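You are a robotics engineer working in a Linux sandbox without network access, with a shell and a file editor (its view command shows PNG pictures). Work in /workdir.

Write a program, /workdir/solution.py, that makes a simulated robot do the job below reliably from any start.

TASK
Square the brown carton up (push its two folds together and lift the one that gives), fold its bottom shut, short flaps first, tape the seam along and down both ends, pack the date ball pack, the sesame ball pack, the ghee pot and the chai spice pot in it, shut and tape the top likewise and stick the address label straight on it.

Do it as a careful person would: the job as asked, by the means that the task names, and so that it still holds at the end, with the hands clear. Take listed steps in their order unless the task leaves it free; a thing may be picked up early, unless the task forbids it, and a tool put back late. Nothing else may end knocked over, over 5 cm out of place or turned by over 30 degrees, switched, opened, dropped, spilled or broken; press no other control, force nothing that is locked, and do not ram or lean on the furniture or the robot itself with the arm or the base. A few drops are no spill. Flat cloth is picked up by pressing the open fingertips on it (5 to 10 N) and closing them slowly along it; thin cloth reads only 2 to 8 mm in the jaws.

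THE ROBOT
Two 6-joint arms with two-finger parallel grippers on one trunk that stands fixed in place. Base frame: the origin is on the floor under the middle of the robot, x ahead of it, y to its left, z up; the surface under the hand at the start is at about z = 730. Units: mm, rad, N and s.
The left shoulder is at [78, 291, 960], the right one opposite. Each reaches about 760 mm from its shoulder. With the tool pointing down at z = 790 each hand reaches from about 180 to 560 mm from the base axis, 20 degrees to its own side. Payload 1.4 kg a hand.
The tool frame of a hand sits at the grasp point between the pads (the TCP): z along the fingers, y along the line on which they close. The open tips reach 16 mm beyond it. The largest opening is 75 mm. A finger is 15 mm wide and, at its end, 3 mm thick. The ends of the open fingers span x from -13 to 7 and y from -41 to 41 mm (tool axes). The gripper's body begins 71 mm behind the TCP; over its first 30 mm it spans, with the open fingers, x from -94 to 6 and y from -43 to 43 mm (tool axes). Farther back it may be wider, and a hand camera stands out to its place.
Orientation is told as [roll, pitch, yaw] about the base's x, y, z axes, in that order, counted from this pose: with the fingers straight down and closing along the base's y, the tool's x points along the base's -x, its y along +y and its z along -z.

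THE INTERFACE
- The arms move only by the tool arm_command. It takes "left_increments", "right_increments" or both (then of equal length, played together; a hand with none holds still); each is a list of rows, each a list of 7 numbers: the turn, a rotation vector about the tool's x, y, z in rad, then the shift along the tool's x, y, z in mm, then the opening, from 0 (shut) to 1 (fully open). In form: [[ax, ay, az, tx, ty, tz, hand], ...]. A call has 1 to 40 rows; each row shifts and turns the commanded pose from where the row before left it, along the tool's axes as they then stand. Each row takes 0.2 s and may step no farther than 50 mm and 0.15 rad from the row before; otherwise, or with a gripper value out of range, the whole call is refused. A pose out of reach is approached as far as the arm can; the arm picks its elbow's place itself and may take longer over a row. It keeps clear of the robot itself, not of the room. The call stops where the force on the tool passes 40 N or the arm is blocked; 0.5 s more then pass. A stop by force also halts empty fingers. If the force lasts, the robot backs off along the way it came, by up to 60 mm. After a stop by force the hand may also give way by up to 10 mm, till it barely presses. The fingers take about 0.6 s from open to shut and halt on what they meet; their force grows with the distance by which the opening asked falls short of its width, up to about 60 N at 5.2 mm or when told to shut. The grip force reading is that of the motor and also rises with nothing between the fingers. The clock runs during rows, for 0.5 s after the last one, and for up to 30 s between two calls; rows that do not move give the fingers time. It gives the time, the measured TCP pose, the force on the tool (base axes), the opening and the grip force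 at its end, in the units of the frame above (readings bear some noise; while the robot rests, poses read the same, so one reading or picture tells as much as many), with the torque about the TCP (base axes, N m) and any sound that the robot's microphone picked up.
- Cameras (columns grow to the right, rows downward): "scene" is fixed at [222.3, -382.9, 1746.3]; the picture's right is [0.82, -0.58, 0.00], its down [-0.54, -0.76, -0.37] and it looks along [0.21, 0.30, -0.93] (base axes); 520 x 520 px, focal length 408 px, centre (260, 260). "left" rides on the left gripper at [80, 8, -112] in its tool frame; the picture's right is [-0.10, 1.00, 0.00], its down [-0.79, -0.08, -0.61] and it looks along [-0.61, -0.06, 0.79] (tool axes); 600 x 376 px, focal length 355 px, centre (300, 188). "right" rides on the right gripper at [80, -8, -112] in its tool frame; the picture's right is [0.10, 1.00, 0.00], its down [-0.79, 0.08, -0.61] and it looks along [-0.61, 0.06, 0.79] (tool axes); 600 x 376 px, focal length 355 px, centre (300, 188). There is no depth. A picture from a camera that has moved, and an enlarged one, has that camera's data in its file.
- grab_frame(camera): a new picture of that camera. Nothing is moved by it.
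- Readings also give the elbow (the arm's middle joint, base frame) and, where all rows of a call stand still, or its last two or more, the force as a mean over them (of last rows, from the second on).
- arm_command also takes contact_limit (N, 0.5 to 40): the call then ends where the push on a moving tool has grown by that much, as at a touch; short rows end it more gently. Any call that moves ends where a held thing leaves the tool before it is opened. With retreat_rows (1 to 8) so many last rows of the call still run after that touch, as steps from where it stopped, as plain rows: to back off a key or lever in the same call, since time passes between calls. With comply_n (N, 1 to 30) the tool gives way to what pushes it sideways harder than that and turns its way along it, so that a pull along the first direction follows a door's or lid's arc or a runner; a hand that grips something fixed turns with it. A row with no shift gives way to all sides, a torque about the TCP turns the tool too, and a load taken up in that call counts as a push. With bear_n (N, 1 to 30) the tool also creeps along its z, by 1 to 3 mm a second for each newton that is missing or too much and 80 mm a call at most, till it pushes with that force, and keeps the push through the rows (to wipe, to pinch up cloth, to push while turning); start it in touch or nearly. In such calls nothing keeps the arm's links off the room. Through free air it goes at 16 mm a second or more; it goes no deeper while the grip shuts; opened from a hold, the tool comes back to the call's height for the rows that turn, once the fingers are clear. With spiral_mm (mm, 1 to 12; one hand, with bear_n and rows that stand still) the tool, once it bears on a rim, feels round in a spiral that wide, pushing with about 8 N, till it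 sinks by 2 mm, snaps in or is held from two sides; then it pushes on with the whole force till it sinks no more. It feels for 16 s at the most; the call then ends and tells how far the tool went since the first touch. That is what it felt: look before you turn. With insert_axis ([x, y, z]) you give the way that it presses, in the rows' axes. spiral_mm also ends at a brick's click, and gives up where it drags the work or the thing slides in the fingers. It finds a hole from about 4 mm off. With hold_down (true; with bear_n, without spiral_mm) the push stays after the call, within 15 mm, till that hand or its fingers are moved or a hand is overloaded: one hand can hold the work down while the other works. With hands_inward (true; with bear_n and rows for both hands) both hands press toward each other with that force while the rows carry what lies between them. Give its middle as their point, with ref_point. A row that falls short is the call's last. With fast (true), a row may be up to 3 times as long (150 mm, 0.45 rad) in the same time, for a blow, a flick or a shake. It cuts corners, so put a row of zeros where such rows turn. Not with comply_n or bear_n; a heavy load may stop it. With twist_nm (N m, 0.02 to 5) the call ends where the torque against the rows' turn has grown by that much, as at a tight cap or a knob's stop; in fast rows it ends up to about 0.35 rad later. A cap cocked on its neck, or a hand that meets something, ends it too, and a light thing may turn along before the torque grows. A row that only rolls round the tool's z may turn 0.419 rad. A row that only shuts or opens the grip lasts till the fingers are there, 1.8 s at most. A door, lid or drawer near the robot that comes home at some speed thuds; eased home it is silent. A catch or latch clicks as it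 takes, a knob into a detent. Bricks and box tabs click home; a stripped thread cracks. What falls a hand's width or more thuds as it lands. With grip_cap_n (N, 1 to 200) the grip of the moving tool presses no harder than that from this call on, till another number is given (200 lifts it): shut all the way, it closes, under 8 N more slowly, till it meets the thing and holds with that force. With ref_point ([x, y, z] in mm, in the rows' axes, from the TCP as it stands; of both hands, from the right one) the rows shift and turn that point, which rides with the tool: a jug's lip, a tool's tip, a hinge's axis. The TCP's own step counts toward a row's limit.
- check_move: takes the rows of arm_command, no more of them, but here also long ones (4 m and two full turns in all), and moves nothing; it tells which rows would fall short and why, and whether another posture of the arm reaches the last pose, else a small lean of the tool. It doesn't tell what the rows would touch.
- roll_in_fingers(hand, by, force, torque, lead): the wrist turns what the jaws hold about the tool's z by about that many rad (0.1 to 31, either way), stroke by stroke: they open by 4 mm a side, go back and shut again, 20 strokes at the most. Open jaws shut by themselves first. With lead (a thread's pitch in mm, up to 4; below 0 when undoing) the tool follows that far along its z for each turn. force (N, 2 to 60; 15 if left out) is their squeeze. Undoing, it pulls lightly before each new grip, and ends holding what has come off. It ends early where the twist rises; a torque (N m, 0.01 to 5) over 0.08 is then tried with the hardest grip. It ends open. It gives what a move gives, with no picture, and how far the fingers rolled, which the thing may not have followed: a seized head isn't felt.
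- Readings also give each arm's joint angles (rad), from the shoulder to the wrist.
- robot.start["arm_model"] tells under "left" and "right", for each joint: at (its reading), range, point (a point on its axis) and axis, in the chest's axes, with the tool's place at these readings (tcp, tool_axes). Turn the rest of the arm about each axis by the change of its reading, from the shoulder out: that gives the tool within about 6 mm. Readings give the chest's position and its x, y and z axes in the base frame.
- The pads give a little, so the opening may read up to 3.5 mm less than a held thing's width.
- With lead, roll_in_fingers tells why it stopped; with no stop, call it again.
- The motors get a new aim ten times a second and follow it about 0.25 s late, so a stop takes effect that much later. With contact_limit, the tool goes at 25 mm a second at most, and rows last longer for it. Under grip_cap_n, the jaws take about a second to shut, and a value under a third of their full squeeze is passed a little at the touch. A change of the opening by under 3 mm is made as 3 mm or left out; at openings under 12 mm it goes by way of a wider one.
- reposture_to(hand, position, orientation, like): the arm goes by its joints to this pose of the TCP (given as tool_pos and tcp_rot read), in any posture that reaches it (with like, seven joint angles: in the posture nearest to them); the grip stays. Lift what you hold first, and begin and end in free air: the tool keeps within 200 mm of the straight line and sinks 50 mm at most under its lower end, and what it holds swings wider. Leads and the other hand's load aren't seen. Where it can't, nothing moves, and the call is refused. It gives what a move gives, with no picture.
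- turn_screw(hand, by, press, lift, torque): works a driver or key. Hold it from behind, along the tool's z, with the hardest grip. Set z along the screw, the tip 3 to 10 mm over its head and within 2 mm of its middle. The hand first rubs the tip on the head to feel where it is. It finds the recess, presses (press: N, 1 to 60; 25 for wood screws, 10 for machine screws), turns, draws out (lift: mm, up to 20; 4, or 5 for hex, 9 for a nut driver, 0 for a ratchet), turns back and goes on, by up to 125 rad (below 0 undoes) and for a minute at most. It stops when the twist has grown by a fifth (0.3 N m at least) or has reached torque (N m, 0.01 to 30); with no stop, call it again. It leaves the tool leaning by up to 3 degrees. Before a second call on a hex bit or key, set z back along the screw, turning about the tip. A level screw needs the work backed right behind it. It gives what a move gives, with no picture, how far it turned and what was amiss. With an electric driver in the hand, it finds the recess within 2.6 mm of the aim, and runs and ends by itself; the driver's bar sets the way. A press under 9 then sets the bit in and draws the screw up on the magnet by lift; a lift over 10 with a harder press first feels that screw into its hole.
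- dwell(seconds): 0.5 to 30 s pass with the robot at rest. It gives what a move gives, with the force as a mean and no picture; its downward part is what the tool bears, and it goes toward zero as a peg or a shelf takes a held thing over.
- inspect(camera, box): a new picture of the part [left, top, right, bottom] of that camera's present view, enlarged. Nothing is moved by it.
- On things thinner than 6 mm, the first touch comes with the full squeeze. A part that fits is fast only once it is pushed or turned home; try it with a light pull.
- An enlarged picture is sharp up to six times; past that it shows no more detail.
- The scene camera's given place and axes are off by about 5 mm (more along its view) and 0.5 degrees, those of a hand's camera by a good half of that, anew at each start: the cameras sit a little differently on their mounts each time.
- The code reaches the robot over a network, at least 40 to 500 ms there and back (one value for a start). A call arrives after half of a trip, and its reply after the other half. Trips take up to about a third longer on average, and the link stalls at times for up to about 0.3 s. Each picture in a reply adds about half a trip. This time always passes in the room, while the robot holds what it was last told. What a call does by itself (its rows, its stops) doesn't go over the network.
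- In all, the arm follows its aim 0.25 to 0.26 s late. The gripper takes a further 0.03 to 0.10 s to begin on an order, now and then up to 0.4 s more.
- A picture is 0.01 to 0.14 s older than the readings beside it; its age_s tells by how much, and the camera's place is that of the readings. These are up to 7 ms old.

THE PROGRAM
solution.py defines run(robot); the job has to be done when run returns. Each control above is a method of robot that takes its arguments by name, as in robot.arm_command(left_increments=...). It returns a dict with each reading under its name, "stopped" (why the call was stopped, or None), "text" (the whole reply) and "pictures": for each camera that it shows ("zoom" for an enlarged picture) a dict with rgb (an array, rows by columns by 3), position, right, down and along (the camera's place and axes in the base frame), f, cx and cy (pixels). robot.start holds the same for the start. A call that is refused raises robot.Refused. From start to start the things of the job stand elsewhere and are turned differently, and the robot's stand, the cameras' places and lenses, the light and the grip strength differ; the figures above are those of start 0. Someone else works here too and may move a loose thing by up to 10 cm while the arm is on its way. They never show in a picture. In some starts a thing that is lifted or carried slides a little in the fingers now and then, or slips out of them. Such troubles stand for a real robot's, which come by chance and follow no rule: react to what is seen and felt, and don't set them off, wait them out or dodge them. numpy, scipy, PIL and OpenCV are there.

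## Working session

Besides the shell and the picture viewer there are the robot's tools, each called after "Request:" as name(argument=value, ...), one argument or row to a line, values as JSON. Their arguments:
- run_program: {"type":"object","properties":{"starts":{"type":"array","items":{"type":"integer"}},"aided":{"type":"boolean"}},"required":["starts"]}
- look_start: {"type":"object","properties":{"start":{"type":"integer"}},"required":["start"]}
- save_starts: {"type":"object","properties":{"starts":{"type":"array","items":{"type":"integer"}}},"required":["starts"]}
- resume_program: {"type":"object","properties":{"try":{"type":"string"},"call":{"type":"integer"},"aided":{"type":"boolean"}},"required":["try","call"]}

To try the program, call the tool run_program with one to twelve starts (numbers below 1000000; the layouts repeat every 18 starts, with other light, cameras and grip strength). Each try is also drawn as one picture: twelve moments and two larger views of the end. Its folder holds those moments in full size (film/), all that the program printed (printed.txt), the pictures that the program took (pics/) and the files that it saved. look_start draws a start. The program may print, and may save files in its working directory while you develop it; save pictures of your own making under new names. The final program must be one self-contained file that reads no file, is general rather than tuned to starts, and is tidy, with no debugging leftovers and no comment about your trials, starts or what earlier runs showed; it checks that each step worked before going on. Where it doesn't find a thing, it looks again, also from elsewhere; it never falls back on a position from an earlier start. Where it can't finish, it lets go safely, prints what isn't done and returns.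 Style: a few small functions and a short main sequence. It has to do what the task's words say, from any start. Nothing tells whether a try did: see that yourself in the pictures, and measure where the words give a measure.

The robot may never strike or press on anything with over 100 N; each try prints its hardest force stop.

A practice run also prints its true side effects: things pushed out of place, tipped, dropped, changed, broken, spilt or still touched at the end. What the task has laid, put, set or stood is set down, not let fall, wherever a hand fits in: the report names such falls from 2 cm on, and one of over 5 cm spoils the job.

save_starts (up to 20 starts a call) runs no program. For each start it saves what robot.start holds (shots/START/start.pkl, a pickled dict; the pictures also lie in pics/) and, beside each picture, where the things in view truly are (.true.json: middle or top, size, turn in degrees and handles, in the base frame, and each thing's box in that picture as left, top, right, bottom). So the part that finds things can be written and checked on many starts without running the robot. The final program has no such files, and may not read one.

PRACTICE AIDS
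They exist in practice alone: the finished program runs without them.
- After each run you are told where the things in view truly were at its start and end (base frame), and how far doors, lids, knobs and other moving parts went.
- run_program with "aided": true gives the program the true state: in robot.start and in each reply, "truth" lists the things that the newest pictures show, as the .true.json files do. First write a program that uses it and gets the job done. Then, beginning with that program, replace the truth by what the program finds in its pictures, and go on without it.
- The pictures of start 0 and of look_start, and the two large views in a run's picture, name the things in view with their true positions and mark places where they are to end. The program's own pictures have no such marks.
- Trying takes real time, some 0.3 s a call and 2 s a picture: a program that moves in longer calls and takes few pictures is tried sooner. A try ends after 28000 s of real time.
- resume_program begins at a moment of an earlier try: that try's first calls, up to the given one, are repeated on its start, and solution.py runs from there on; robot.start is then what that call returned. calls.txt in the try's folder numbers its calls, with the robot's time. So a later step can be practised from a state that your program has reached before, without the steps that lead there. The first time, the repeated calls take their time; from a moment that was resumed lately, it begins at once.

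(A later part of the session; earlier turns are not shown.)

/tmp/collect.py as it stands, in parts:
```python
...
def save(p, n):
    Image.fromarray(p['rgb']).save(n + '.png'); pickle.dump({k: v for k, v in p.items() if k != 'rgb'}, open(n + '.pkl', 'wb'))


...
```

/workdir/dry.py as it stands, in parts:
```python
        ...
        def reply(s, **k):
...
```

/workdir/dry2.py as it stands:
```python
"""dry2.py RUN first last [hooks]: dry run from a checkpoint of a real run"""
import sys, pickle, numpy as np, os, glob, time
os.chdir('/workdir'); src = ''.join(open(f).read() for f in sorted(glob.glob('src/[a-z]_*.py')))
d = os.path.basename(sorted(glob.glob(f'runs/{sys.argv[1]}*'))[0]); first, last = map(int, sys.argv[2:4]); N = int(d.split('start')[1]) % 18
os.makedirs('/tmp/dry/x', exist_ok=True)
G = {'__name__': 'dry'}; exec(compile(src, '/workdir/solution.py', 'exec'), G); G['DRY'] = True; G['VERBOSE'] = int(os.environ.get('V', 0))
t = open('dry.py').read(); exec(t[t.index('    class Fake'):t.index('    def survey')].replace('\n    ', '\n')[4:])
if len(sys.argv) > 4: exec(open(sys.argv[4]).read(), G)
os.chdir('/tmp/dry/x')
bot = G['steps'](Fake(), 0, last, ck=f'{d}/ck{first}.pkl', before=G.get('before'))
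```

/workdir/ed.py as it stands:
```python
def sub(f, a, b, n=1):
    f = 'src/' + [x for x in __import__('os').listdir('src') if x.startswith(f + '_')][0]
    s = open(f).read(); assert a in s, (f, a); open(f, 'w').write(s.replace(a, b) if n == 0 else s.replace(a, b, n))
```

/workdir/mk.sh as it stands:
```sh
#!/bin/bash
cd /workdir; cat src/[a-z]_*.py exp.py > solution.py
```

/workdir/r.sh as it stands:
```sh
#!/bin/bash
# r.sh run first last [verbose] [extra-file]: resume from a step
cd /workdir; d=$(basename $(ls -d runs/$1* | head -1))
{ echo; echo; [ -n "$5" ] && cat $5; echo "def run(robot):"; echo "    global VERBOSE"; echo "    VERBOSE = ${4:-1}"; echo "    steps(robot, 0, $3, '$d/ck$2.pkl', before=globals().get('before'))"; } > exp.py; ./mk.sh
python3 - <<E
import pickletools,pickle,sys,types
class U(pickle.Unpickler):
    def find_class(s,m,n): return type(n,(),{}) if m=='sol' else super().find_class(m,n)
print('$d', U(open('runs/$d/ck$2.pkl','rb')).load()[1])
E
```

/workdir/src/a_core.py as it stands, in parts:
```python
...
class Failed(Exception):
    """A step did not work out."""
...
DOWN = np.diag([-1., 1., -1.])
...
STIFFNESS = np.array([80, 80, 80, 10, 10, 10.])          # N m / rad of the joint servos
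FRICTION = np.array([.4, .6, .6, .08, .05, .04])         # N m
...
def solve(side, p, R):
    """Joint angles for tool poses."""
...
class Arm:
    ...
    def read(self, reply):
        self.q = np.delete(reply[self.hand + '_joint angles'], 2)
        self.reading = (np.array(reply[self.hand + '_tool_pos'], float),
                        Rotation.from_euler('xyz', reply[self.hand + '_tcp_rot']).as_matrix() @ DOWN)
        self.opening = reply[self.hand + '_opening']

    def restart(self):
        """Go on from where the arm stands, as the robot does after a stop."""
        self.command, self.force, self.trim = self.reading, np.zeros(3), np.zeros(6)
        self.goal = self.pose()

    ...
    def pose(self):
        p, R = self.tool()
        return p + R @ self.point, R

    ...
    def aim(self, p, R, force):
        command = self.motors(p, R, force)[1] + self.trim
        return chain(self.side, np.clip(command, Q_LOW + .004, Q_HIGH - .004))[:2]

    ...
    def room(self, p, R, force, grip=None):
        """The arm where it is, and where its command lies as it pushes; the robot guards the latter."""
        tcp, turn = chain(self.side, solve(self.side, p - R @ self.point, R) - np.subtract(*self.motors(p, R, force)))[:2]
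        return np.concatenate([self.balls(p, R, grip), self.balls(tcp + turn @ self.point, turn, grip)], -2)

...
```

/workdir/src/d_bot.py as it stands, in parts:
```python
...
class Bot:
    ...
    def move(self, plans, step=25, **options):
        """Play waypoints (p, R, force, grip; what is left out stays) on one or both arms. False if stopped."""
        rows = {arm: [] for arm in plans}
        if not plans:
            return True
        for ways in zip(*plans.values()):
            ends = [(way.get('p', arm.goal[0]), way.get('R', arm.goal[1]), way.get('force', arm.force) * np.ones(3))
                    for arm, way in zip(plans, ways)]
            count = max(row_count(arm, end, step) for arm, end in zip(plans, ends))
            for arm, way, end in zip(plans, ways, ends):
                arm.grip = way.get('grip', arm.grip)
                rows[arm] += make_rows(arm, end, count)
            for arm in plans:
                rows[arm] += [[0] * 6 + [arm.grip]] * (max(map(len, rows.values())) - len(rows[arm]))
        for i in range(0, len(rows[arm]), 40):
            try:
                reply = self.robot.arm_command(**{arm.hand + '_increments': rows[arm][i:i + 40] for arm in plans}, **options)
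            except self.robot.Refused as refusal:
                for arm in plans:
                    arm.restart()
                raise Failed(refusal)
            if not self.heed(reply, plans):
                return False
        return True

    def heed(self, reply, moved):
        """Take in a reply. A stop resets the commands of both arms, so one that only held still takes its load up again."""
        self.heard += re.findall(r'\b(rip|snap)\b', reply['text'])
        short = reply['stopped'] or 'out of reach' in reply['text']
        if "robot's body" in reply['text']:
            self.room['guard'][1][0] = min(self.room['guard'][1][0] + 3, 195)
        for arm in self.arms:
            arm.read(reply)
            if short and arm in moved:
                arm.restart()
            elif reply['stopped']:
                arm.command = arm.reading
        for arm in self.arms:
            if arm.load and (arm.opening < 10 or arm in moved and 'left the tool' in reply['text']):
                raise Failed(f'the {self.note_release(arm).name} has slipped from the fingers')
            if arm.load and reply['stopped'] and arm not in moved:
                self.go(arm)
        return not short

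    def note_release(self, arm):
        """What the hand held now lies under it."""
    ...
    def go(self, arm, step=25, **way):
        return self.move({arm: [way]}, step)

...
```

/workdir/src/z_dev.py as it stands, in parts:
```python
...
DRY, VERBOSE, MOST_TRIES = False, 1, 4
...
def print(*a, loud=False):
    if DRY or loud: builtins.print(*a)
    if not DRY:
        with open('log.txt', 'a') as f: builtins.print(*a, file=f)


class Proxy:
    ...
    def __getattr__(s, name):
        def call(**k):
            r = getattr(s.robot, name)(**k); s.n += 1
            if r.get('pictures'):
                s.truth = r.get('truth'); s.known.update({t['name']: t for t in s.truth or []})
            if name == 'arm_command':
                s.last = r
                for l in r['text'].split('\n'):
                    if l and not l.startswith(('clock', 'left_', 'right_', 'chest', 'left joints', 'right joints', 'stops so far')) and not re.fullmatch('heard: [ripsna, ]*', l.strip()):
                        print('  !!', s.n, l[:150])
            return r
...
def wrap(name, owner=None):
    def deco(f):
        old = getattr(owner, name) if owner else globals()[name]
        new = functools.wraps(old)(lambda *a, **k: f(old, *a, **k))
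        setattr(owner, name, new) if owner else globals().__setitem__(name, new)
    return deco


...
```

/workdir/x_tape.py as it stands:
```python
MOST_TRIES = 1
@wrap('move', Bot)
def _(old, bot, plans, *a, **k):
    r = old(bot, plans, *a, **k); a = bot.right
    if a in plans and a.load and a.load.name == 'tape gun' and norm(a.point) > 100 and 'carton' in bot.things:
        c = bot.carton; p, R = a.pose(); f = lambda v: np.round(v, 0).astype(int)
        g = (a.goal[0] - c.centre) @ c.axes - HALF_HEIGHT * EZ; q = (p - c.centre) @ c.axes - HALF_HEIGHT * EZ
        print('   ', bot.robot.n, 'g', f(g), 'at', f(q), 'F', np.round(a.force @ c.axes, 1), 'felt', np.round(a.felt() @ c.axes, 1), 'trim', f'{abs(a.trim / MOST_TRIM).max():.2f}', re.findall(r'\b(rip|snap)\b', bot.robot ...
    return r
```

```bash
cd /workdir && cat runs/104_start257/log.txt | cut -c1-170 | tail -85
```

```text
  see 473 carton sure 2.5 [ 456 -100  856  138] moved [-6  6  0  1]
  T 473  c[449 -99 855] d[ 6  4 -1] r[ 0  1 -1] w87.6 up[89 ? ? 52] dn[0 ? ? ?]
  see 478 tape g sure 2.5 [ 411 -482  759   25] moved [0 0 0 0]
  grip 488 21.8 tilt 14 az 25 yaw -155 e [-0.5 -0.2 -1.1]
  see 495 carton sure 1.7 [ 454 -100  856  137] moved [-2  0  0 -1]
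  T 495  c[449 -98 856] d[5 2 0] r[0 0 0] w87.6 up[89 96 53 52] dn[0 ? 1 ?]
    503 g [-160    0  -48] at [-165   -8   -7] F [0. 0. 0.] felt [-0.1 -3.8 -8.6] trim 0.00 []
    504 g [-160    0  -48] at [-162   -3  -37] F [0. 0. 0.] felt [ 0.1 -3.1 -8.7] trim 1.00 []
    505 g [-160    0  -48] at [-161   -3  -38] F [0. 0. 0.] felt [ 0.2 -2.8 -7.7] trim 1.00 []
    506 g [-160    0  -48] at [-162   -2  -37] F [0. 0. 0.] felt [ 0.2 -3.1 -8. ] trim 1.00 []
    507 g [-160    0  -48] at [-162   -3  -37] F [0. 0. 0.] felt [ 0.2 -3.  -7.8] trim 1.00 []
    508 g [-160    0  -48] at [-162   -4  -36] F [0. 0. 0.] felt [ 0.2 -2.9 -8. ] trim 1.00 []
    509 g [-160    0  -48] at [-163   -3  -37] F [0. 0. 0.] felt [ 0.2 -2.8 -8.1] trim 1.00 []
    510 g [-134    0  -48] at [-137    0  -45] F [0. 0. 0.] felt [ 0.3 -2.8 -7.3] trim 1.00 []
    511 g [-134    0  -48] at [-135   -2  -44] F [0. 0. 0.] felt [ 0.3 -2.4 -7.1] trim 1.00 []
    512 g [-134    0  -48] at [-135   -2  -44] F [0. 0. 0.] felt [ 0.3 -2.1 -7.1] trim 1.00 []
    513 g [-134    0  -48] at [-135    1  -45] F [0. 0. 0.] felt [ 0.4 -2.9 -7.1] trim 1.00 []
    514 g [-126    0  -48] at [-124    0  -45] F [ 2. -0.  0.] felt [ 2.3 -2.8 -7. ] trim 1.00 []
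    515 g [-126    0  -48] at [-125   -1  -45] F [5. 0. 0.] felt [ 5.4 -2.9 -7. ] trim 0.94 ['rip']
    516 g [-126    0  -48] at [-126   -1  -46] F [5. 0. 0.] felt [ 5.5 -2.8 -7. ] trim 1.00 []
    517 g [-126    0  -28] at [-122    2  -31] F [5. 0. 0.] felt [ 5.3 -2.3 -5.8] trim 1.00 ['rip']
    518 g [-126    0  -28] at [-123    1  -26] F [5. 0. 0.] felt [ 5.4 -3.1 -6.6] trim 0.89 []
    519 g [-126    0   -8] at [-121    1  -10] F [5. 0. 0.] felt [ 5.4 -2.6 -6.4] trim 0.95 ['rip']
    520 g [-126    0    6] at [-119   -2    8] F [ 0.5 -0.   0. ] felt [ 0.2 -2.6 -7.1] trim 0.92 []
    521 g [-122    0   18] at [-124   -2   24] F [0. 0. 0.] felt [-0.5 -3.7 -7.8] trim 0.76 []
    522 g [-122    0   18] at [-123   -2   23] F [0. 0. 0.] felt [-0.2 -3.5 -7.7] trim 1.00 []
    523 g [-122    0   18] at [-122   -1   23] F [0. 0. 0.] felt [-0.1 -3.2 -6.8] trim 1.00 []
    524 g [-122    0   18] at [-122   -3   27] F [0. 0. 0.] felt [-0.2 -3.3 -7.1] trim 1.00 []
    525 g [-102    0   17] at [-105   -3   27] F [0. 0. 0.] felt [-1.  -4.2 -7.7] trim 1.00 []
    526 g [-102    0   17] at [-104   -2   23] F [0. 0. 0.] felt [-0.9 -4.1 -7.5] trim 1.00 []
    527 g [-102    0   17] at [-103    0   21] F [0. 0. 0.] felt [-0.7 -4.2 -7.5] trim 1.00 []
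    528 g [-102    0   17] at [-104    0   22] F [0. 0. 0.] felt [-0.7 -4.3 -7.5] trim 1.00 []
    529 g [-102    0   12] at [-97   4  10] F [ 0.  0. -2.] felt [-0.5 -4.1 -8.3] trim 1.00 ['rip']
    530 g [-102    0   12] at [-97   5  10] F [ 0.  0. -2.] felt [-0.6 -4.6 -8.1] trim 1.00 []
    531 g [-102    0   12] at [-99   4  12] F [ 0.  0. -2.] felt [-0.6 -5.  -8.1] trim 1.00 []
    532 g [-102    0   12] at [-101    0   15] F [ 0.  0. -2.] felt [-0.6 -4.9 -8.1] trim 1.00 []
    533 g [-102    0   12] at [-100    2   11] F [ 0.  0. -8.] felt [ -0.7  -3.7 -12.6] trim 1.00 []
    534 g [-75   0  12] at [-84   0  12] F [ 0.  0. -8.] felt [ -0.2  -4.  -12.4] trim 0.95 ['rip']
    535 g [-75   0  12] at [-82   0  12] F [ 0.  0. -8.] felt [  0.3  -3.8 -12.1] trim 0.96 []
    536 g [-75   0  12] at [-77   0  12] F [ 0.  0. -8.] felt [  0.4  -3.7 -12. ] trim 0.98 []
    537 g [-45   0  12] at [-43   2  12] F [ 0.  0. -8.] felt [  0.5  -4.  -12.2] trim 1.00 ['rip']
    538 g [-20   0  12] at [-20   1  12] F [ 0.  0. -8.] felt [  0.6  -4.4 -12.4] trim 1.00 ['rip']
    548 g [10  0 12] at [13 -1 12] F [ 0.  0. -7.] felt [  0.   -4.4 -11.6] trim 1.00 ['rip']
    549 g [10  0 12] at [14 -1 13] F [ 0.  0. -7.] felt [ -0.   -4.5 -11.8] trim 0.98 []
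    550 g [10  0 12] at [12  0 12] F [ 0.  0. -7.] felt [ -0.   -4.4 -11.7] trim 1.00 []
    551 g [40  0 12] at [39  1 12] F [ 0.  0. -7.] felt [ -0.7  -5.1 -12.5] trim 1.00 ['rip', 'rip']
    552 g [70  0 12] at [70 -1 12] F [ 0.  0. -7.] felt [ -1.2  -5.2 -13.2] trim 0.97 ['rip', 'rip']
    553 g [102   0  12] at [100  -5  13] F [ 0.  0. -7.] felt [ -1.5  -4.5 -13.9] trim 0.95 ['rip']
    554 g [102   0  12] at [101  -4  13] F [ 0.  0. -7.] felt [ -0.3  -2.7 -12.9] trim 0.84 []
    555 g [102   0  12] at [117   2   2] F [ 0.  0. -7.] felt [ -2.5  -5.  -13.1] trim 1.00 []
    556 g [102   0  12] at [118  13 -24] F [ 0.  0. -7.] felt [-2.6 -3.1 -8.8] trim 0.80 []
    557 g [104   0  12] at [ 93 -12  20] F [ 0.  0. -1.] felt [-3.3 -5.7 -9.2] trim 1.00 []
    558 g [104   0  12] at [97 -2 21] F [ 0.  0. -1.] felt [ -3.3  -6.4 -10.8] trim 0.98 []
    559 g [104   0  12] at [102  -1  23] F [ 0.  0. -1.] felt [-2.4 -5.  -9.4] trim 1.00 []
    560 g [118   0  16] at [117  -5  32] F [0. 0. 0.] felt [-2.9 -4.3 -9.2] trim 1.00 []
    561 g [118   0  16] at [117  -4  27] F [0. 0. 0.] felt [ -2.9  -4.5 -10.1] trim 1.00 []
    562 g [118   0  16] at [117  -3  26] F [0. 0. 0.] felt [-2.7 -4.2 -9.8] trim 1.00 []
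    563 g [118   0  16] at [116  -2  23] F [0. 0. 0.] felt [-2.2 -3.6 -9.2] trim 1.00 []
    564 g [132   0  10] at [131  -2  17] F [0. 0. 0.] felt [-3.2 -3.2 -9.4] trim 1.00 []
    565 g [132   0  10] at [131  -2  16] F [0. 0. 0.] felt [-2.8 -2.5 -8.9] trim 1.00 []
    566 g [132   0  10] at [131  -1  18] F [0. 0. 0.] felt [-3.1 -3.  -9.2] trim 1.00 []
    567 g [132   0  10] at [131  -1  18] F [0. 0. 0.] felt [-3.2 -3.1 -9.4] trim 1.00 []
    568 g [132   0 -11] at [131  -5  -3] F [0. 0. 0.] felt [-3.4 -2.4 -9.6] trim 1.00 []
    569 g [132   0 -11] at [130  -5  -3] F [0. 0. 0.] felt [-2.7 -1.5 -8.9] trim 1.00 []
    570 g [132   0 -11] at [131  -4  -1] F [0. 0. 0.] felt [-2.6 -1.5 -8.9] trim 1.00 []
    571 g [132   0 -11] at [132  -4  -1] F [0. 0. 0.] felt [-3.1 -2.  -9.3] trim 1.00 []
    572 g [126   0 -11] at [112   5   5] F [-2.  0.  0.] felt [ -4.9  -2.5 -10.1] trim 1.00 []
    573 g [126   0 -11] at [112   1   5] F [-2.  0.  0.] felt [ -5.6  -3.6 -10.9] trim 1.00 []
    574 g [126   0 -11] at [111   0   5] F [-2.  0.  0.] felt [ -5.9  -3.9 -11.4] trim 1.00 []
    575 g [126   0 -11] at [111   0   6] F [-2.  0.  0.] felt [ -5.5  -3.5 -11. ] trim 1.00 []
    576 g [126   0 -11] at [87 16 12] F [-4.5  0.   0. ] felt [ -5.9  -2.8 -10.4] trim 1.00 []
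    577 g [126   0 -11] at [84 15 12] F [-4.5  0.   0. ] felt [ -5.7  -3.3 -10. ] trim 1.00 []
    578 g [126   0 -11] at [84 14 13] F [-4.5  0.   0. ] felt [ -6.4  -3.9 -10.7] trim 1.00 []
    579 g [126   0 -11] at [85 14 13] F [-4.5  0.   0. ] felt [ -6.6  -4.1 -10.7] trim 1.00 []
    580 g [126   0 -30] at [83  8 11] F [-4.5  0.   0. ] felt [ -6.6  -4.1 -12.8] trim 1.00 []
    581 g [126   0 -30] at [82  9 10] F [-4.5  0.   0. ] felt [ -6.4  -3.8 -13.5] trim 1.00 []
    582 g [126   0 -30] at [81 10 11] F [-4.5  0.   0. ] felt [ -6.3  -3.7 -13.7] trim 1.00 []
    583 g [126   0 -30] at [81  9 11] F [-4.5  0.   0. ] felt [ -6.1  -3.4 -13.7] trim 1.00 []
  FAILED #10 @583 a hand is held up ['tape_seam:1698', 'follow:800']
    583  l [432.7   7.2 915.6] e [0.7 0.2 3.6] [-0.5 -0.7  0.2] F [  2.9  -5.4 -12.6] o 0.0
    583  r [389.3 -51.7 920.6] e [ 26.6 -37.4  40.5] [-3.7 -6.9 -3.6] F [  6.8  -1.7 -13.7] o 21.8
  T 584 f583 c[ 459 -100  856] d[-3 -3  0] r[ 0  0 -4] w87.4 up[90 96 90 90] dn[0 ? 2 0]
#10 tape the bottom @472 t1077 cpu 10 m 0.15 s 5 g 27  rips 14 snaps 0
```

```bash
cd /workdir && awk '$1>=440 && $1<=506' runs/103_start257/blk.txt; sed -n 450,460p runs/103_start257/calls.txt | cut -c1-250
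```

```text
450 l 1 0 0.004 0.069 0.037 0.15 -0.008 0.003 -37.0 34.0 -58.0
451 l 1 0 0.001 0.093 0.039 0.198 -0.021 0.005 -47.0 44.0 -73.0
452 l 1 1 0.002 0.099 0.053 0.305 -0.024 0.004 -66.0 62.0 -94.0
452 r 0 1 -0.002 -0.035 -0.023 -0.026 -0.126 -0.005 24.0 -1.0 30.0
454 l 1 1 0.002 0.087 0.054 0.236 -0.01 0.007 -53.0 51.0 -84.0
454 r 0 1 0.001 -0.026 -0.013 -0.022 -0.068 -0.003 15.0 -2.0 20.0
456 l 1 1 -0.0 0.087 0.029 0.205 -0.018 0.007 -43.0 40.0 -74.0
456 r 0 1 0.001 -0.023 -0.018 -0.021 -0.07 0.002 16.0 -3.0 20.0
461 l 1 0 -0.005 -0.031 0.088 -0.128 -0.085 -0.004 9.0 -12.0 -20.0
462 l 0 0 -0.007 -0.031 0.088 -0.126 -0.085 -0.004 9.0 -12.0 -20.0
463 l 0 0 -0.007 -0.031 0.088 -0.126 -0.085 -0.004 9.0 -12.0 -20.0
464 l 0 0 -0.007 -0.031 0.088 -0.126 -0.085 -0.004 9.0 -12.0 -20.0
465 l 0 0 -0.007 -0.031 0.088 -0.126 -0.085 -0.004 9.0 -12.0 -20.0
466 l 0 0 -0.007 -0.031 0.088 -0.126 -0.085 -0.004 9.0 -12.0 -20.0
467 l 0 0 -0.007 -0.031 0.088 -0.126 -0.085 -0.004 9.0 -12.0 -20.0
468 l 0 0 -0.007 -0.031 0.088 -0.126 -0.085 -0.004 9.0 -12.0 -20.0
469 l 0 0 -0.005 -0.031 0.088 -0.126 -0.085 -0.004 9.0 -12.0 -20.0
470 l 0 0 -0.005 -0.031 0.088 -0.126 -0.085 -0.004 9.0 -12.0 -20.0
471 l 0 0 -0.005 -0.031 0.088 -0.126 -0.085 -0.004 9.0 -12.0 -20.0
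472 l 0 0 -0.005 -0.031 0.088 -0.128 -0.085 -0.004 9.0 -12.0 -20.0
474 l 0 0 -0.005 -0.031 0.088 -0.128 -0.085 -0.004 9.0 -13.0 -20.0
475 l 0 0 -0.005 -0.031 0.088 -0.128 -0.085 -0.004 9.0 -12.0 -20.0
476 l 0 0 -0.005 -0.031 0.088 -0.128 -0.085 -0.004 9.0 -12.0 -20.0
479 l 0 0 -0.005 -0.031 0.088 -0.128 -0.085 -0.004 9.0 -12.0 -20.0
480 l 0 0 -0.005 -0.031 0.088 -0.128 -0.085 -0.004 9.0 -13.0 -20.0
481 l 0 0 -0.005 -0.031 0.088 -0.128 -0.085 -0.004 9.0 -13.0 -20.0
482 l 0 0 -0.005 -0.031 0.088 -0.128 -0.085 -0.004 9.0 -12.0 -20.0
483 l 0 0 -0.005 -0.031 0.088 -0.128 -0.085 -0.004 9.0 -13.0 -20.0
484 l 0 0 -0.005 -0.031 0.088 -0.128 -0.085 -0.004 9.0 -13.0 -20.0
485 l 0 0 -0.005 -0.031 0.088 -0.128 -0.085 -0.004 9.0 -13.0 -20.0
486 l 0 0 -0.005 -0.031 0.088 -0.128 -0.085 -0.004 9.0 -13.0 -20.0
487 l 0 0 -0.005 -0.031 0.088 -0.128 -0.085 -0.004 9.0 -13.0 -20.0
488 l 0 0 -0.005 -0.031 0.088 -0.128 -0.085 -0.004 9.0 -13.0 -20.0
489 l 0 0 -0.005 -0.031 0.088 -0.128 -0.085 -0.004 9.0 -13.0 -20.0
450 880.1 s arm_command
451 881.4 s arm_command
452 882.7 s arm_command
453 883.7 s arm_command
454 887.8 s arm_command
455 888.9 s arm_command
456 892.8 s arm_command
457 893.9 s arm_command
458 894.0 s inspect
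459 895.2 s arm_command
460 896.4 s arm_command
```

```bash
cd /workdir && grep -h '!!' runs/10[0-3]*/log.txt runs/09[5-9]*/log.txt | sed 's/!! [0-9]* //; s/row [0-9]*/row N/g; s/[0-9.]* mm/X mm/g; s/[0-9.]* rad/X rad/; s/[0-9][0-9.]* N/X N/g' | cut -c1-140 | sort | uniq -c | sort -rn | head -30
```

```text
    121   the left forearm leant on something, up to X N
     49   stopped in row N (left hand): the arm was blocked (hand on something outside); the commanded pose is now the measured one
     35   left hand out of reach, approached as far as the arm can: row N (row N: the arm would meet the robot's body; short by X mm and X rad)
     18   heard: rip, rip
     13   the right forearm leant on something, up to X N
      7   heard: snap
      5   stopped in row N (left hand): the arm was blocked; the commanded pose is now the measured one
      2   stopped in row N (right hand): the force on the tool passed its limit at X N (the readings are from after the stop); the commanded pose is
      2   stopped in row N (left hand): the arm was blocked (forearm on something outside); the commanded pose is now the measured one
      2   right hand out of reach, approached as far as the arm can: row N (row N: the arm can't take that pose from this posture; short by X mm and
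      1   stopped in row N (right hand): the held thing left the tool; the commanded pose is now the measured one
      1   stopped in row N (left hand): the held thing left the tool; the commanded pose is now the measured one
      1   stopped in row N (left hand): the force on the tool passed its limit at X N (the readings are from after the stop); the commanded pose is 
      1   right hand out of reach, approached as far as the arm can: row N (row N: the arm would meet the other arm; short by X mm and X rad)
      1   left hand out of reach, approached as far as the arm can: row N (row N: the arm would meet the other arm; short by X mm and X rad)
      1   left hand out of reach, approached as far as the arm can: row N (row N: joint 4 at its end (1 is at the shoulder); short by X mm and X rad
      1   heard: snap, rip
```

```bash
cd /workdir && cat > exp.py <<'E'


def run(robot):
    s = robot.start
    def tell(tag, r):
        print(tag, r['stopped'], r.get('clock'), [(h[0], np.round(r[h + '_tool_pos'], 1), np.round(r[h + '_tcp_rot'], 3).tolist()) for h in ('left', 'right')], loud=True)
        print('    ', [l for l in r['text'].split('\n') if not l.startswith(('clock', 'left_', 'right_', 'chest'))], loud=True)
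    tell('start', s)
    r = robot.dwell(seconds=1); tell('dwell', r)
    for h in ('left', 'right', 'left'):
        try:
            r = robot.reposture_to(hand=h, position=list(r[h + '_tool_pos']), orientation=list(r[h + '_tcp_rot']), like=list(r[h + '_joint angles'])); tell('rep ' + h, r)
        except robot.Refused as e:
            print('refused', e, loud=True)
    r = robot.dwell(seconds=1); tell('dwell', r)
    r = robot.arm_command(left_increments=[[0, 0, 0, 0, 0, 0, r['left_opening'] / 75]] * 2); tell('zero', r)
    r = robot.check_move(left_increments=[[0, 0, 0, 0, 0, 0, 1]]); print(r, loud=True)
E
./mk.sh
```

```text
(no output)
```

Request:
resume_program(
  try="103_start257",
  call=452,
)

```text
start 257: the program ran to its end; ended at 889 s after 7 calls; force stops 0; side effects: post carton back bottom is still touched; post carton front bottom is still touched; post gun is still touched; picture: runs/105_start257/film.png
truly, at the start (base frame, mm): brown carton middle [472.0, -167.0, 732.0], turned -95.0 degrees; date ball pack middle [667.0, 157.0, 761.0], turned -115.0 degrees; brown carton inside top [427.0, -162.0, 808.0], turned -95.0 degrees; sesame ball pack middle [590.0, 194.0, 761.0], turned -115.0 degrees; ghee pot middle [523.0, 275.0, 763.0], turned -115.0 degrees; chai spice pot middle [485.0, 193.0, 761.0], turned -115.0 degrees; address label middle [744.0, -23.0, 805.0], turned -88.0 degrees; brown carton left bottom flap middle [390.0, -124.0, 738.0], turned to 0.0 degrees (shut 90.0, open 0.0); brown carton front bottom flap middle [383.0, -158.0, 732.0], turned to 0.0 degrees (shut 90.0, open 0.0); brown carton left wall middle [475.0, -132.0, 738.0], turned to 2.0 degrees (shut 90.0, open 0.0); brown carton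 back bottom flap middle [369.0, -307.0, 741.0], turned to 0.0 degrees (shut 90.0, open 0.0); brown carton back wall middle [458.0, -316.0, 741.0], turned to 178.0 degrees (shut 90.0, open 0.0); brown carton right bottom flap middle [370.0, -343.0, 734.0], turned to -0.0 degrees (shut 90.0, open 0.0); brown carton left top flap middle [559.0, -140.0, 738.0], turned to 0.0 degrees (shut 90.0, open 0.0); brown carton front top flap middle [560.0, -175.0, 732.0], turned to 0.0 degrees (shut 90.0, open 0.0); brown carton right wall middle [454.0, -351.0, 734.0], turned to 2.0 degrees (shut 90.0, open 0.0)
truly, at the end (base frame, mm): brown carton middle [400.0, -163.0, 856.0], turned -42.0 degrees; date ball pack middle [667.0, 157.0, 761.0], turned -115.0 degrees; brown carton inside top [451.0, -106.0, 901.0], turned -42.0 degrees; sesame ball pack middle [590.0, 194.0, 761.0], turned -115.0 degrees; chai spice pot middle [485.0, 193.0, 761.0], turned -115.0 degrees; address label middle [744.0, -23.0, 805.0], turned -88.0 degrees; brown carton left bottom flap middle [398.0, -60.0, 904.0], turned to 89.0 degrees (shut 90.0, open 0.0); brown carton front bottom flap middle [423.0, -138.0, 925.0], turned to 61.8 degrees (shut 90.0, open 0.0); red tape gun middle [384.0, -484.0, 819.0], turned 24.0 degrees; brown carton back bottom flap middle [485.0, -78.0, 925.0], turned to 62.2 degrees (shut 90.0, open 0.0); brown carton right bottom flap middle [510.0, -156.0, 899.0], turned to 96.3 degrees (shut 90.0, open 0.0); brown carton back wall middle [507.0, -53.0, 856.0], turned to 92.5 degrees (shut 90.0, open 0.0); brown carton right wall middle [537.0, -183.0, 856.0], turned to 87.5 degrees (shut 90.0, open 0.0); brown carton front top flap middle [401.0, -162.0, 768.0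], turned to 1.9 degrees (shut 90.0, open 0.0); brown carton right top flap middle [537.0, -183.0, 772.0], turned to -0.0 degrees (shut 90.0, open 0.0); order board middle [576.0, 200.0, 736.0], turned -115.0 degrees
truly, parts that move: brown carton left bottom flap turns from 90 (shut) to 0 (open) degrees: 0 at the start, 0 to 107 on the way, 89 at the end; brown carton front bottom flap turns from 90 (shut) to 0 (open) degrees: 0 at the start, -2 to 90.6 on the way, 61.8 at the end; brown carton left wall turns from 90 (shut) to 0 (open) degrees: 2 at the start, 2 to 135 on the way, 87.5 at the end; brown carton back bottom flap turns from 90 (shut) to 0 (open) degrees: 0 at the start, -1.6 to 90.3 on the way, 62.2 at the end; brown carton back wall turns from 90 (shut) to 0 (open) degrees: 178 at the start, 45 to 178 on the way, 92.5 at the end; brown carton right bottom flap turns from 90 (shut) to 0 (open) degrees: -0 at the start, -0 to 164.1 on the way, 96.3 at the end; brown carton left top flap turns from 90 (shut) to 0 (open) degrees: 0 at the start, 0 to 0 on the way, 0 at the end; brown carton front top flap turns from 90 (shut) to 0 (open) degrees: 0 at the start, -1.9 to 2.3 on the way, 1.9 at the end
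start stopped in row 1 (left hand): the arm was blocked (hand on something outside); the commanded pose is now the measured one 882.7 [('l', array([426.4, -67.3, 936.7]), [0.066, -0.845, -0.808]), ('r', array([ 365.3, -520.6,  832.9]), [0.001, 0.216, -2.728])]
     ["left joints allow a turn about the tool's z of: [2.094, -2.094]", 'stops so far: 1', 'stopped in row 1 (left hand): the arm was blocked (hand on something outside); the commanded pose is now the measured one']
dwell None 884.3 [('l', array([426.2, -67.2, 936.5]), [0.066, -0.843, -0.808]), ('r', array([ 365.4, -520.6,  833. ]), [0.001, 0.216, -2.73])]
     ['stops so far: 1']
rep left None 885.1 [('l', array([430.6, -70.8, 943.4]), [0.061, -0.873, -0.801]), ('r', array([ 365.3, -520.6,  833. ]), [0.001, 0.216, -2.73])]
     ['stops so far: 1']
rep right None 885.9 [('l', array([429.9, -71.4, 943.1]), [0.061, -0.873, -0.803]), ('r', array([ 354.5, -521.7,  822.2]), [-0.011, 0.162, -2.736])]
     ['stops so far: 1']
rep left None 886.8 [('l', array([431.7, -74.4, 946.6]), [0.059, -0.89, -0.803]), ('r', array([ 354.8, -521.4,  822.4]), [-0.011, 0.162, -2.736])]
     ['stops so far: 1']
dwell None 888.3 [('l', array([432.1, -74. , 946.8]), [0.059, -0.89, -0.801]), ('r', array([ 354.6, -521.5,  822.4]), [-0.011, 0.162, -2.736])]
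     ['stops so far: 1']
zero None 889.3 [('l', array([432.1, -74. , 946.8]), [0.059, -0.892, -0.801]), ('r', array([ 354.6, -521.4,  822.4]), [-0.011, 0.162, -2.736])]
     ["left joints allow a turn about the tool's z of: [2.094, -2.094]", 'stops so far: 1']
{'stopped': None, 'text': 'every row is in reach', 'every row is in reach': '', 'pictures': {}}
```

```bash
cd /workdir && cp -r src old/src4 && python3 - <<'E'
from ed import sub
sub('d', '''            except self.robot.Refused as refusal:
                for arm in plans:
                    arm.restart()
                raise Failed(refusal)
''', '''            except self.robot.Refused as refusal:
                for arm in plans:
                    arm.restart()
                    self.command_anew(arm)
                raise Failed(refusal)
''')
sub('d', '''        """Take in a reply. A stop resets the commands of both arms, so one that only held still takes its load up again."""
        self.heard += re.findall(r'\\b(rip|snap)\\b', reply['text'])
        short = reply['stopped'] or 'out of reach' in reply['text']
        if "robot's body" in reply['text']:
            self.room['guard'][1][0] = min(self.room['guard'][1][0] + 3, 195)
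        for arm in self.arms:
            arm.read(reply)
            if short and arm in moved:
                arm.restart()
            elif reply['stopped']:
                arm.command = arm.reading
        for arm in self.arms:
            if arm.load and (arm.opening < 10 or arm in moved and 'left the tool' in reply['text']):
                raise Failed(f'the {self.note_release(arm).name} has slipped from the fingers')
            if arm.load and reply['stopped'] and arm not in moved:
                self.go(arm)
        return not short
''', '''        """Take in a reply. A stop slackens both arms, so one that only held still takes its load up again."""
        self.heard += re.findall(r'\\b(rip|snap)\\b', reply['text'])
        short, slipped = reply['stopped'] or 'out of reach' in reply['text'], None
        if "robot's body" in reply['text']:
            self.room['guard'][1][0] = min(self.room['guard'][1][0] + 3, 195)
        for arm in self.arms:
            arm.read(reply)
            if arm.load and (arm.opening < 10 or arm in moved and 'left the tool' in reply['text']):
                slipped = self.note_release(arm)
            if short and arm in moved:
                arm.restart()
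            if reply['stopped'] or short and arm in moved:
                self.command_anew(arm)
        if slipped:
            raise Failed(f'the {slipped.name} has slipped from the fingers')
        if reply['stopped']:
            self.move({arm: [{}] for arm in self.arms if arm not in moved}, 12)
        return not short

    def command_anew(self, arm):
        """A move cut short leaves the robot's command at a pose that it does not tell; give it a known one."""
        p, R = arm.command = arm.aim(*arm.pose(), np.zeros(3))
        try:
            arm.read(self.robot.reposture_to(hand=arm.hand, position=p.tolist(), like=np.insert(arm.q, 2, 0).tolist(),
                                             orientation=Rotation.from_matrix(R @ DOWN).as_euler('xyz').tolist()))
        except self.robot.Refused:
            arm.command = arm.reading
''')
sub('z', '''            if name == 'arm_command':
                s.last = r
''', '''            if name in ('arm_command', 'reposture_to'):
                s.last = r
''')
sub('z', '''            r = getattr(s.robot, name)(**k); s.n += 1
''', '''            try:
                r = getattr(s.robot, name)(**k); s.n += 1
            except s.Refused as e:
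                s.n += 1; print('  !!', s.n, 'REFUSED', name, str(e)[:150]); raise
''')
open('src/z_dev.py','a').write('''

@wrap('park', Bot)
def _(old, bot, *arms):
    old(bot, *arms)
    for a in arms or bot.arms:
        d = solve(a.side, *a.command) - a.q
        if not DRY and not a.load and abs(d * STIFFNESS / FRICTION).max() > 4.5: print('  !! drift', bot.robot.n, a.hand, np.round(d * STIFFNESS / FRICTION, 1))
''')
E
grep -n "Refused\|class Fake\|def reposture\|def arm_command" dry.py dry2.py | head; ./r.sh 103_start250 10 10 1 x_tape.py
```

```text
dry.py:8:    class Fake:
dry.py:9:        Refused = KeyError
dry2.py:7:t = open('dry.py').read(); exec(t[t.index('    class Fake'):t.index('    def survey')].replace('\n    ', '\n')[4:])
103_start250 448
```

Request:
resume_program(
  try="103_start250",
  call=448,
  aided=true,
)

```text
start 250: the program ran to its end; ended at 1258 s after 126 calls; force stops 0; side effects: none; picture: runs/106_start250/film.png
truly, at the start (base frame, mm): brown carton middle [393.0, -279.0, 732.0], turned -104.0 degrees; date ball pack middle [405.0, 150.0, 761.0], turned 22.0 degrees; brown carton inside top [350.0, -268.0, 808.0], turned -104.0 degrees; sesame ball pack middle [437.0, 71.0, 761.0], turned 22.0 degrees; ghee pot middle [432.0, -34.0, 763.0], turned 22.0 degrees; chai spice pot middle [515.0, 1.0, 761.0], turned 22.0 degrees; address label middle [634.0, -97.0, 805.0], turned -101.0 degrees; brown carton left bottom flap middle [319.0, -224.0, 738.0], turned to 0.0 degrees (shut 90.0, open 0.0); brown carton front bottom flap middle [307.0, -257.0, 732.0], turned to 0.0 degrees (shut 90.0, open 0.0); brown carton left wall middle [401.0, -245.0, 738.0], turned to 2.0 degrees (shut 90.0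, open 0.0); brown carton left top flap middle [484.0, -265.0, 738.0], turned to 0.0 degrees (shut 90.0, open 0.0); order board middle [443.0, 57.0, 736.0], turned 22.0 degrees; brown carton front top flap middle [479.0, -300.0, 732.0], turned to 0.0 degrees (shut 90.0, open 0.0); brown carton back bottom flap middle [270.0, -403.0, 741.0], turned to 0.0 degrees (shut 90.0, open 0.0); brown carton back wall middle [357.0, -424.0, 741.0], turned to 178.0 degrees (shut 90.0, open 0.0); brown carton back top flap middle [443.0, -446.0, 741.0], turned to 0.0 degrees (shut 90.0, open 0.0)
truly, at the end (base frame, mm): brown carton middle [422.0, -279.0, 856.0], turned -52.0 degrees; date ball pack middle [405.0, 150.0, 761.0], turned 22.0 degrees; brown carton inside top [482.0, -232.0, 901.0], turned -52.0 degrees; sesame ball pack middle [437.0, 71.0, 761.0], turned 22.0 degrees; ghee pot middle [432.0, -34.0, 763.0], turned 22.0 degrees; chai spice pot middle [515.0, 1.0, 761.0], turned 22.0 degrees; address label middle [634.0, -97.0, 805.0], turned -101.0 degrees; order board middle [443.0, 57.0, 736.0], turned 22.0 degrees
truly, parts that move: brown carton left bottom flap turns from 90 (shut) to 0 (open) degrees: 0 at the start, 0 to 117.6 on the way, 89.8 at the end; brown carton front bottom flap turns from 90 (shut) to 0 (open) degrees: 0 at the start, -2 to 91 on the way, 90.1 at the end; brown carton left wall turns from 90 (shut) to 0 (open) degrees: 2 at the start, 2 to 135 on the way, 89.3 at the end; brown carton left top flap turns from 90 (shut) to 0 (open) degrees: 0 at the start, 0 to 0.1 on the way, 0.1 at the end; brown carton front top flap turns from 90 (shut) to 0 (open) degrees: 0 at the start, -1.7 to 8.6 on the way, 0.5 at the end; brown carton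 back bottom flap turns from 90 (shut) to 0 (open) degrees: 0 at the start, -1.3 to 90.3 on the way, 90.1 at the end; brown carton back wall turns from 90 (shut) to 0 (open) degrees: 178 at the start, 45 to 178 on the way, 90.7 at the end; brown carton back top flap turns from 90 (shut) to 0 (open) degrees: 0 at the start, -2.5 to 8 on the way, 0.5 at the end
END 11 @ 574
```

```bash
cd /workdir && cat runs/106*/log.txt | cut -c1-170 | tail -60
```

```text
    496 g [-160    0  -48] at [-159   -2  -46] F [0. 0. 0.] felt [-0.2  0.7 -0.5] trim 0.45 []
    497 g [-160    0  -48] at [-164   -1  -46] F [0. 0. 0.] felt [ 0.1  0.5 -1. ] trim 0.43 []
    498 g [-160    0  -48] at [-163   -1  -47] F [0. 0. 0.] felt [-0.1  0.7 -0.7] trim 0.43 []
    499 g [-160    0  -48] at [-163    0  -47] F [0. 0. 0.] felt [ 0.1  0.6 -1.2] trim 0.45 []
    500 g [-160    0  -48] at [-162    0  -48] F [0. 0. 0.] felt [ 0.1  0.7 -1.4] trim 0.53 []
    501 g [-134    0  -48] at [-135    2  -54] F [0. 0. 0.] felt [-0.2  0.6 -0.3] trim 0.60 []
    502 g [-134    0  -48] at [-134    0  -49] F [0. 0. 0.] felt [-0.3  0.5  0.1] trim 0.37 []
    503 g [-126    0  -48] at [-122    1  -49] F [2. 0. 0.] felt [ 1.5  0.3 -0.6] trim 0.13 []
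    504 g [-126    0  -48] at [-124    1  -48] F [ 5. -0.  0.] felt [ 4.8  0.1 -0.5] trim 0.17 ['rip']
    505 g [-126    0  -28] at [-123    1  -34] F [ 5. -0.  0.] felt [4.6 1.  0.5] trim 0.10 ['rip']
    506 g [-126    0  -28] at [-123    1  -28] F [ 5. -0.  0.] felt [4.6 0.2 0.6] trim 0.16 []
    507 g [-126    0   -8] at [-123   -1   -9] F [ 5. -0.  0.] felt [4.5 1.  0.4] trim 0.15 ['rip']
    508 g [-126    0    6] at [-118   -2    9] F [0.5 0.  0. ] felt [-0.4  1.1  0.1] trim 0.15 []
    509 g [-126    0    6] at [-120   -1   10] F [0.5 0.  0. ] felt [-0.3  0.5 -0.4] trim 0.47 []
    510 g [-126    0    6] at [-117    1    5] F [0.5 0.  0. ] felt [-0.4  0.6 -0.2] trim 0.72 []
    511 g [-122    0   18] at [-125   -1   20] F [0. 0. 0.] felt [-0.2  0.5 -0.3] trim 0.87 []
    512 g [-122    0   18] at [-123    0   23] F [0. 0. 0.] felt [-0.1  0.1 -0.9] trim 0.15 []
    513 g [-122    0   18] at [-124   -1   21] F [0. 0. 0.] felt [ 0.   0.2 -0.9] trim 0.23 []
    514 g [-122    0   18] at [-123   -1   20] F [0. 0. 0.] felt [ 0.   0.3 -0.8] trim 0.36 []
    515 g [-102    0   17] at [-102    0   13] F [0. 0. 0.] felt [-0.4  0.6 -0.8] trim 0.45 []
    516 g [-102    0   17] at [-102    0   15] F [0. 0. 0.] felt [-0.4  0.6 -0.3] trim 0.26 []
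    517 g [-102    0   12] at [-101    3    8] F [ 0.  0. -2.] felt [-0.1  0.4 -1.6] trim 0.18 []
    518 g [-102    0   12] at [-100    1    8] F [ 0.  0. -8.] felt [ 0.6  1.  -8.1] trim 0.12 ['rip']
    519 g [-75   0  12] at [-88   1   8] F [ 0.  0. -8.] felt [ 1.5  1.4 -6.5] trim 0.13 []
    520 g [-75   0  12] at [-83   1   9] F [ 0.  0. -8.] felt [ 1.9  1.6 -6. ] trim 0.25 []
    521 g [-75   0  12] at [-76   0   8] F [ 0.  0. -8.] felt [ 1.9  1.5 -6.1] trim 0.52 ['rip']
    522 g [-45   0  12] at [-38   0   8] F [ 0.  0. -8.] felt [ 1.5  1.4 -6.8] trim 0.55 ['rip']
    523 g [-45   0  12] at [-39   0   9] F [ 0.  0. -8.] felt [ 1.3  1.2 -7.2] trim 0.39 []
    524 g [-45   0  12] at [-39   0   9] F [ 0.  0. -8.] felt [ 1.1  1.  -7.7] trim 0.25 []
    525 g [-45   0  12] at [-40   0   9] F [ 0.  0. -8.] felt [ 0.9  0.8 -8.1] trim 0.28 []
    526 g [-20   0  12] at [-29  -1   9] F [ 0.  0. -8.] felt [ 1.4  1.5 -6.6] trim 0.32 []
    527 g [-20   0  12] at [-23   0   8] F [ 0.  0. -8.] felt [ 1.6  1.5 -6.2] trim 0.29 ['rip']
    535 g [10  0  8] at [13 -2  7] F [ 0.  0. -7.] felt [ 1.3  1.2 -6.3] trim 0.43 ['rip', 'rip']
    536 g [10  0  8] at [12 -2  8] F [ 0.  0. -7.] felt [ 1.1  1.6 -6.2] trim 0.31 []
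    537 g [10  0  8] at [12 -2  8] F [ 0.  0. -7.] felt [ 1.1  1.6 -6.3] trim 0.19 []
    538 g [40  0  8] at [38  2  7] F [ 0.  0. -7.] felt [ 1.2  0.9 -6.8] trim 0.24 ['rip']
    539 g [70  0  8] at [70  1  8] F [ 0.  0. -7.] felt [ 0.9  0.4 -7.7] trim 0.20 ['rip', 'rip']
    540 g [102   0   8] at [101   2   8] F [ 0.  0. -7.] felt [ 0.5  0.1 -8.1] trim 0.22 ['rip', 'rip']
    541 g [104   0   8] at [108   0   5] F [ 0.  0. -1.] felt [-0.8 -1.5 -3.2] trim 0.25 []
    542 g [104   0   8] at [107  -1   5] F [ 0.  0. -1.] felt [-0.9 -1.4 -2.9] trim 0.18 []
    543 g [104   0   8] at [107  -1   5] F [ 0.  0. -1.] felt [-1.3 -1.7 -3.3] trim 0.30 []
    544 g [118   0  12] at [118  -1  10] F [0. 0. 0.] felt [-1.3 -1.3 -2.1] trim 0.35 []
    545 g [132   0   6] at [133  -3   7] F [0. 0. 0.] felt [-2.1 -1.8 -2.8] trim 0.15 []
    546 g [132   0 -15] at [133  -1 -14] F [0. 0. 0.] felt [-2.5 -2.2 -2.7] trim 0.21 []
    547 g [126   0 -15] at [129  -3 -16] F [-2. -0.  0.] felt [-4.8 -2.  -2.4] trim 0.19 []
    548 g [126   0 -15] at [129  -2 -14] F [-2. -0.  0.] felt [-4.8 -1.9 -2.8] trim 0.27 []
    549 g [126   0 -15] at [125   2 -13] F [-4.5  0.   0. ] felt [-6.4 -1.3 -2.6] trim 0.33 ['rip']
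    550 g [126   0 -34] at [125  -1 -30] F [-4.5  0.   0. ] felt [-5.7 -0.7 -2.3] trim 0.33 ['rip']
    551 g [126   0 -34] at [126  -1 -32] F [-4.5  0.   0. ] felt [-5.7 -0.9 -2.6] trim 0.26 []
    552 g [126   0 -52] at [126  -1 -52] F [-4.5  0.   0. ] felt [-6.1 -1.1 -2.8] trim 0.33 ['rip']
    553 g [126   0 -52] at [125   2 -56] F [-1. -0.  0.] felt [-2.7 -1.4 -2.5] trim 0.31 []
    554 g [126   0 -52] at [125   1 -55] F [-1. -0.  0.] felt [-2.4 -1.  -2.2] trim 0.24 []
    555 g [126   0 -52] at [126   1 -54] F [-1. -0.  0.] felt [-2.7 -1.3 -2.1] trim 0.29 []
    556 g [140   0 -52] at [138   1 -50] F [0. 0. 0.] felt [-1.  -0.7 -1.8] trim 0.26 []
    560 g [165   0 -47] at [164   0 -49] F [0. 0. 0.] felt [-0.5  0.  -1.6] trim 0.24 []
    561 g [195   0 -32] at [195   0 -31] F [0. 0. 0.] felt [-0.6 -0.2 -1.7] trim 0.32 []
    562 g [220   0  -7] at [219   0  -7] F [0. 0. 0.] felt [ 0.6  1.6 -0.6] trim 0.32 ['snap']
  tape  R-124,-48 R-123,-34 R-123,-9 R-100,8 R-76,8 R-38,8 R-23,8 RR13,7 R38,7 RR70,8 RR101,8 R125,-13 R125,-30 R126,-52 S219,-7
#10 tape the bottom @448 t1258 cpu 20 m 0.12 s 1 g 21  rips 17 snaps 1
END 11 @ 574
```

```bash
cd /workdir && sed -n 72,80p runs/103_start250/log.txt | cut -c1-200; sed -n 160,177p runs/103_start250/log.txt | cut -c1-200; cat > exp.py <<'E'


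def run(robot):
    for cam in ('left', 'right'):
        Image.fromarray(robot.grab_frame(camera=cam)['pictures'][cam]['rgb']).save(cam + '.png')
E
./mk.sh
```

```text
  see 474 tape g sure 1.7 [ 358 -586  759   20] moved [ 1  0  0 -1]
  grip 482 21.9 tilt 14 az 20 yaw -160 e [ 0.5 -1.5 -0. ]
  see 489 carton sure 1.7 [ 482 -232  856  128] moved [0 0 0 0]
  T 489  c[ 476 -233  856] d[3 5 0] r[ 0  0 -2] w89.9 up[87 96 52 50] dn[0 ? ? ?]
  FAILED #10 @523 a hand is held up ['tape_seam:1692', 'follow:800']
    523  l [ 444.1 -183.4  916.9] e [-1.3  0.5  1.9] [-0.1  0.2 -0.2] F [  1.8  -1.7 -12.9] o 36.5
    523  r [ 537.9 -333.6  888.8] e [ 10.1 -42.7 -33.2] [-5.  -0.3 -5.1] F [-3.3  5.3 -0.4] o 21.8
  T 524 f523 c[ 476 -233  856] d[3 5 0] r[ 0  0 -2] w89.5 up[90 96 90 90] dn[0 ? 0 ?]
Trouble while trying to tape the bottom: a hand is held up
  see 1042 tape g sure 1.8 [ 361 -585  759   23] moved [2 2 0 1]
  grip 1051 21.9 tilt 14 az 23 yaw -157 e [ 0.2 -0.8 -1.7]
  see 1058 carton sure 1.4 [ 476 -242  782  131] moved [ 2 -4  0  0]
  T 1058  c[ 468 -242  782] d[6 6 0] r[0 0 0] w89.5 up[87 93 53 48] dn[90 ? 90 90]
       date  [ 34  23 -26] y1 t0
       sesam [ 32 -43 -26] y3 t0
       ghee  [43 35 14] y-22 t0
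       chai  [ 22 -33  12] y-28 t0
  FAILED #18 @1090 a hand is held up ['tape_seam:1692', 'follow:800']
    1090  l [ 435.1 -197.   843.5] e [-1.4 -0.2  2.5] [-0.2 -0.   0.1] F [  1.9  -2.5 -13.2] o 36.6
    1090  r [ 542.3 -335.5  825.5] e [ 16.9 -37.  -22.5] [-5.  -2.3 -3.7] F [-6.8  2.8  2.1] o 21.9
  T 1091 f1090 c[ 468 -242  782] d[6 6 0] r[0 0 0] w89.5 up[90 93 90 90] dn[90 ? 90 90]
       date  [ 35  23 -26] y2 t0
       sesam [ 31 -43 -26] y3 t0
       ghee  [43 35 14] y-21 t0
       chai  [ 22 -33  12] y-27 t0
Trouble while trying to tape the top: a hand is held up
  tape  R-123,-47 R-121,-32 R-122,-10
```

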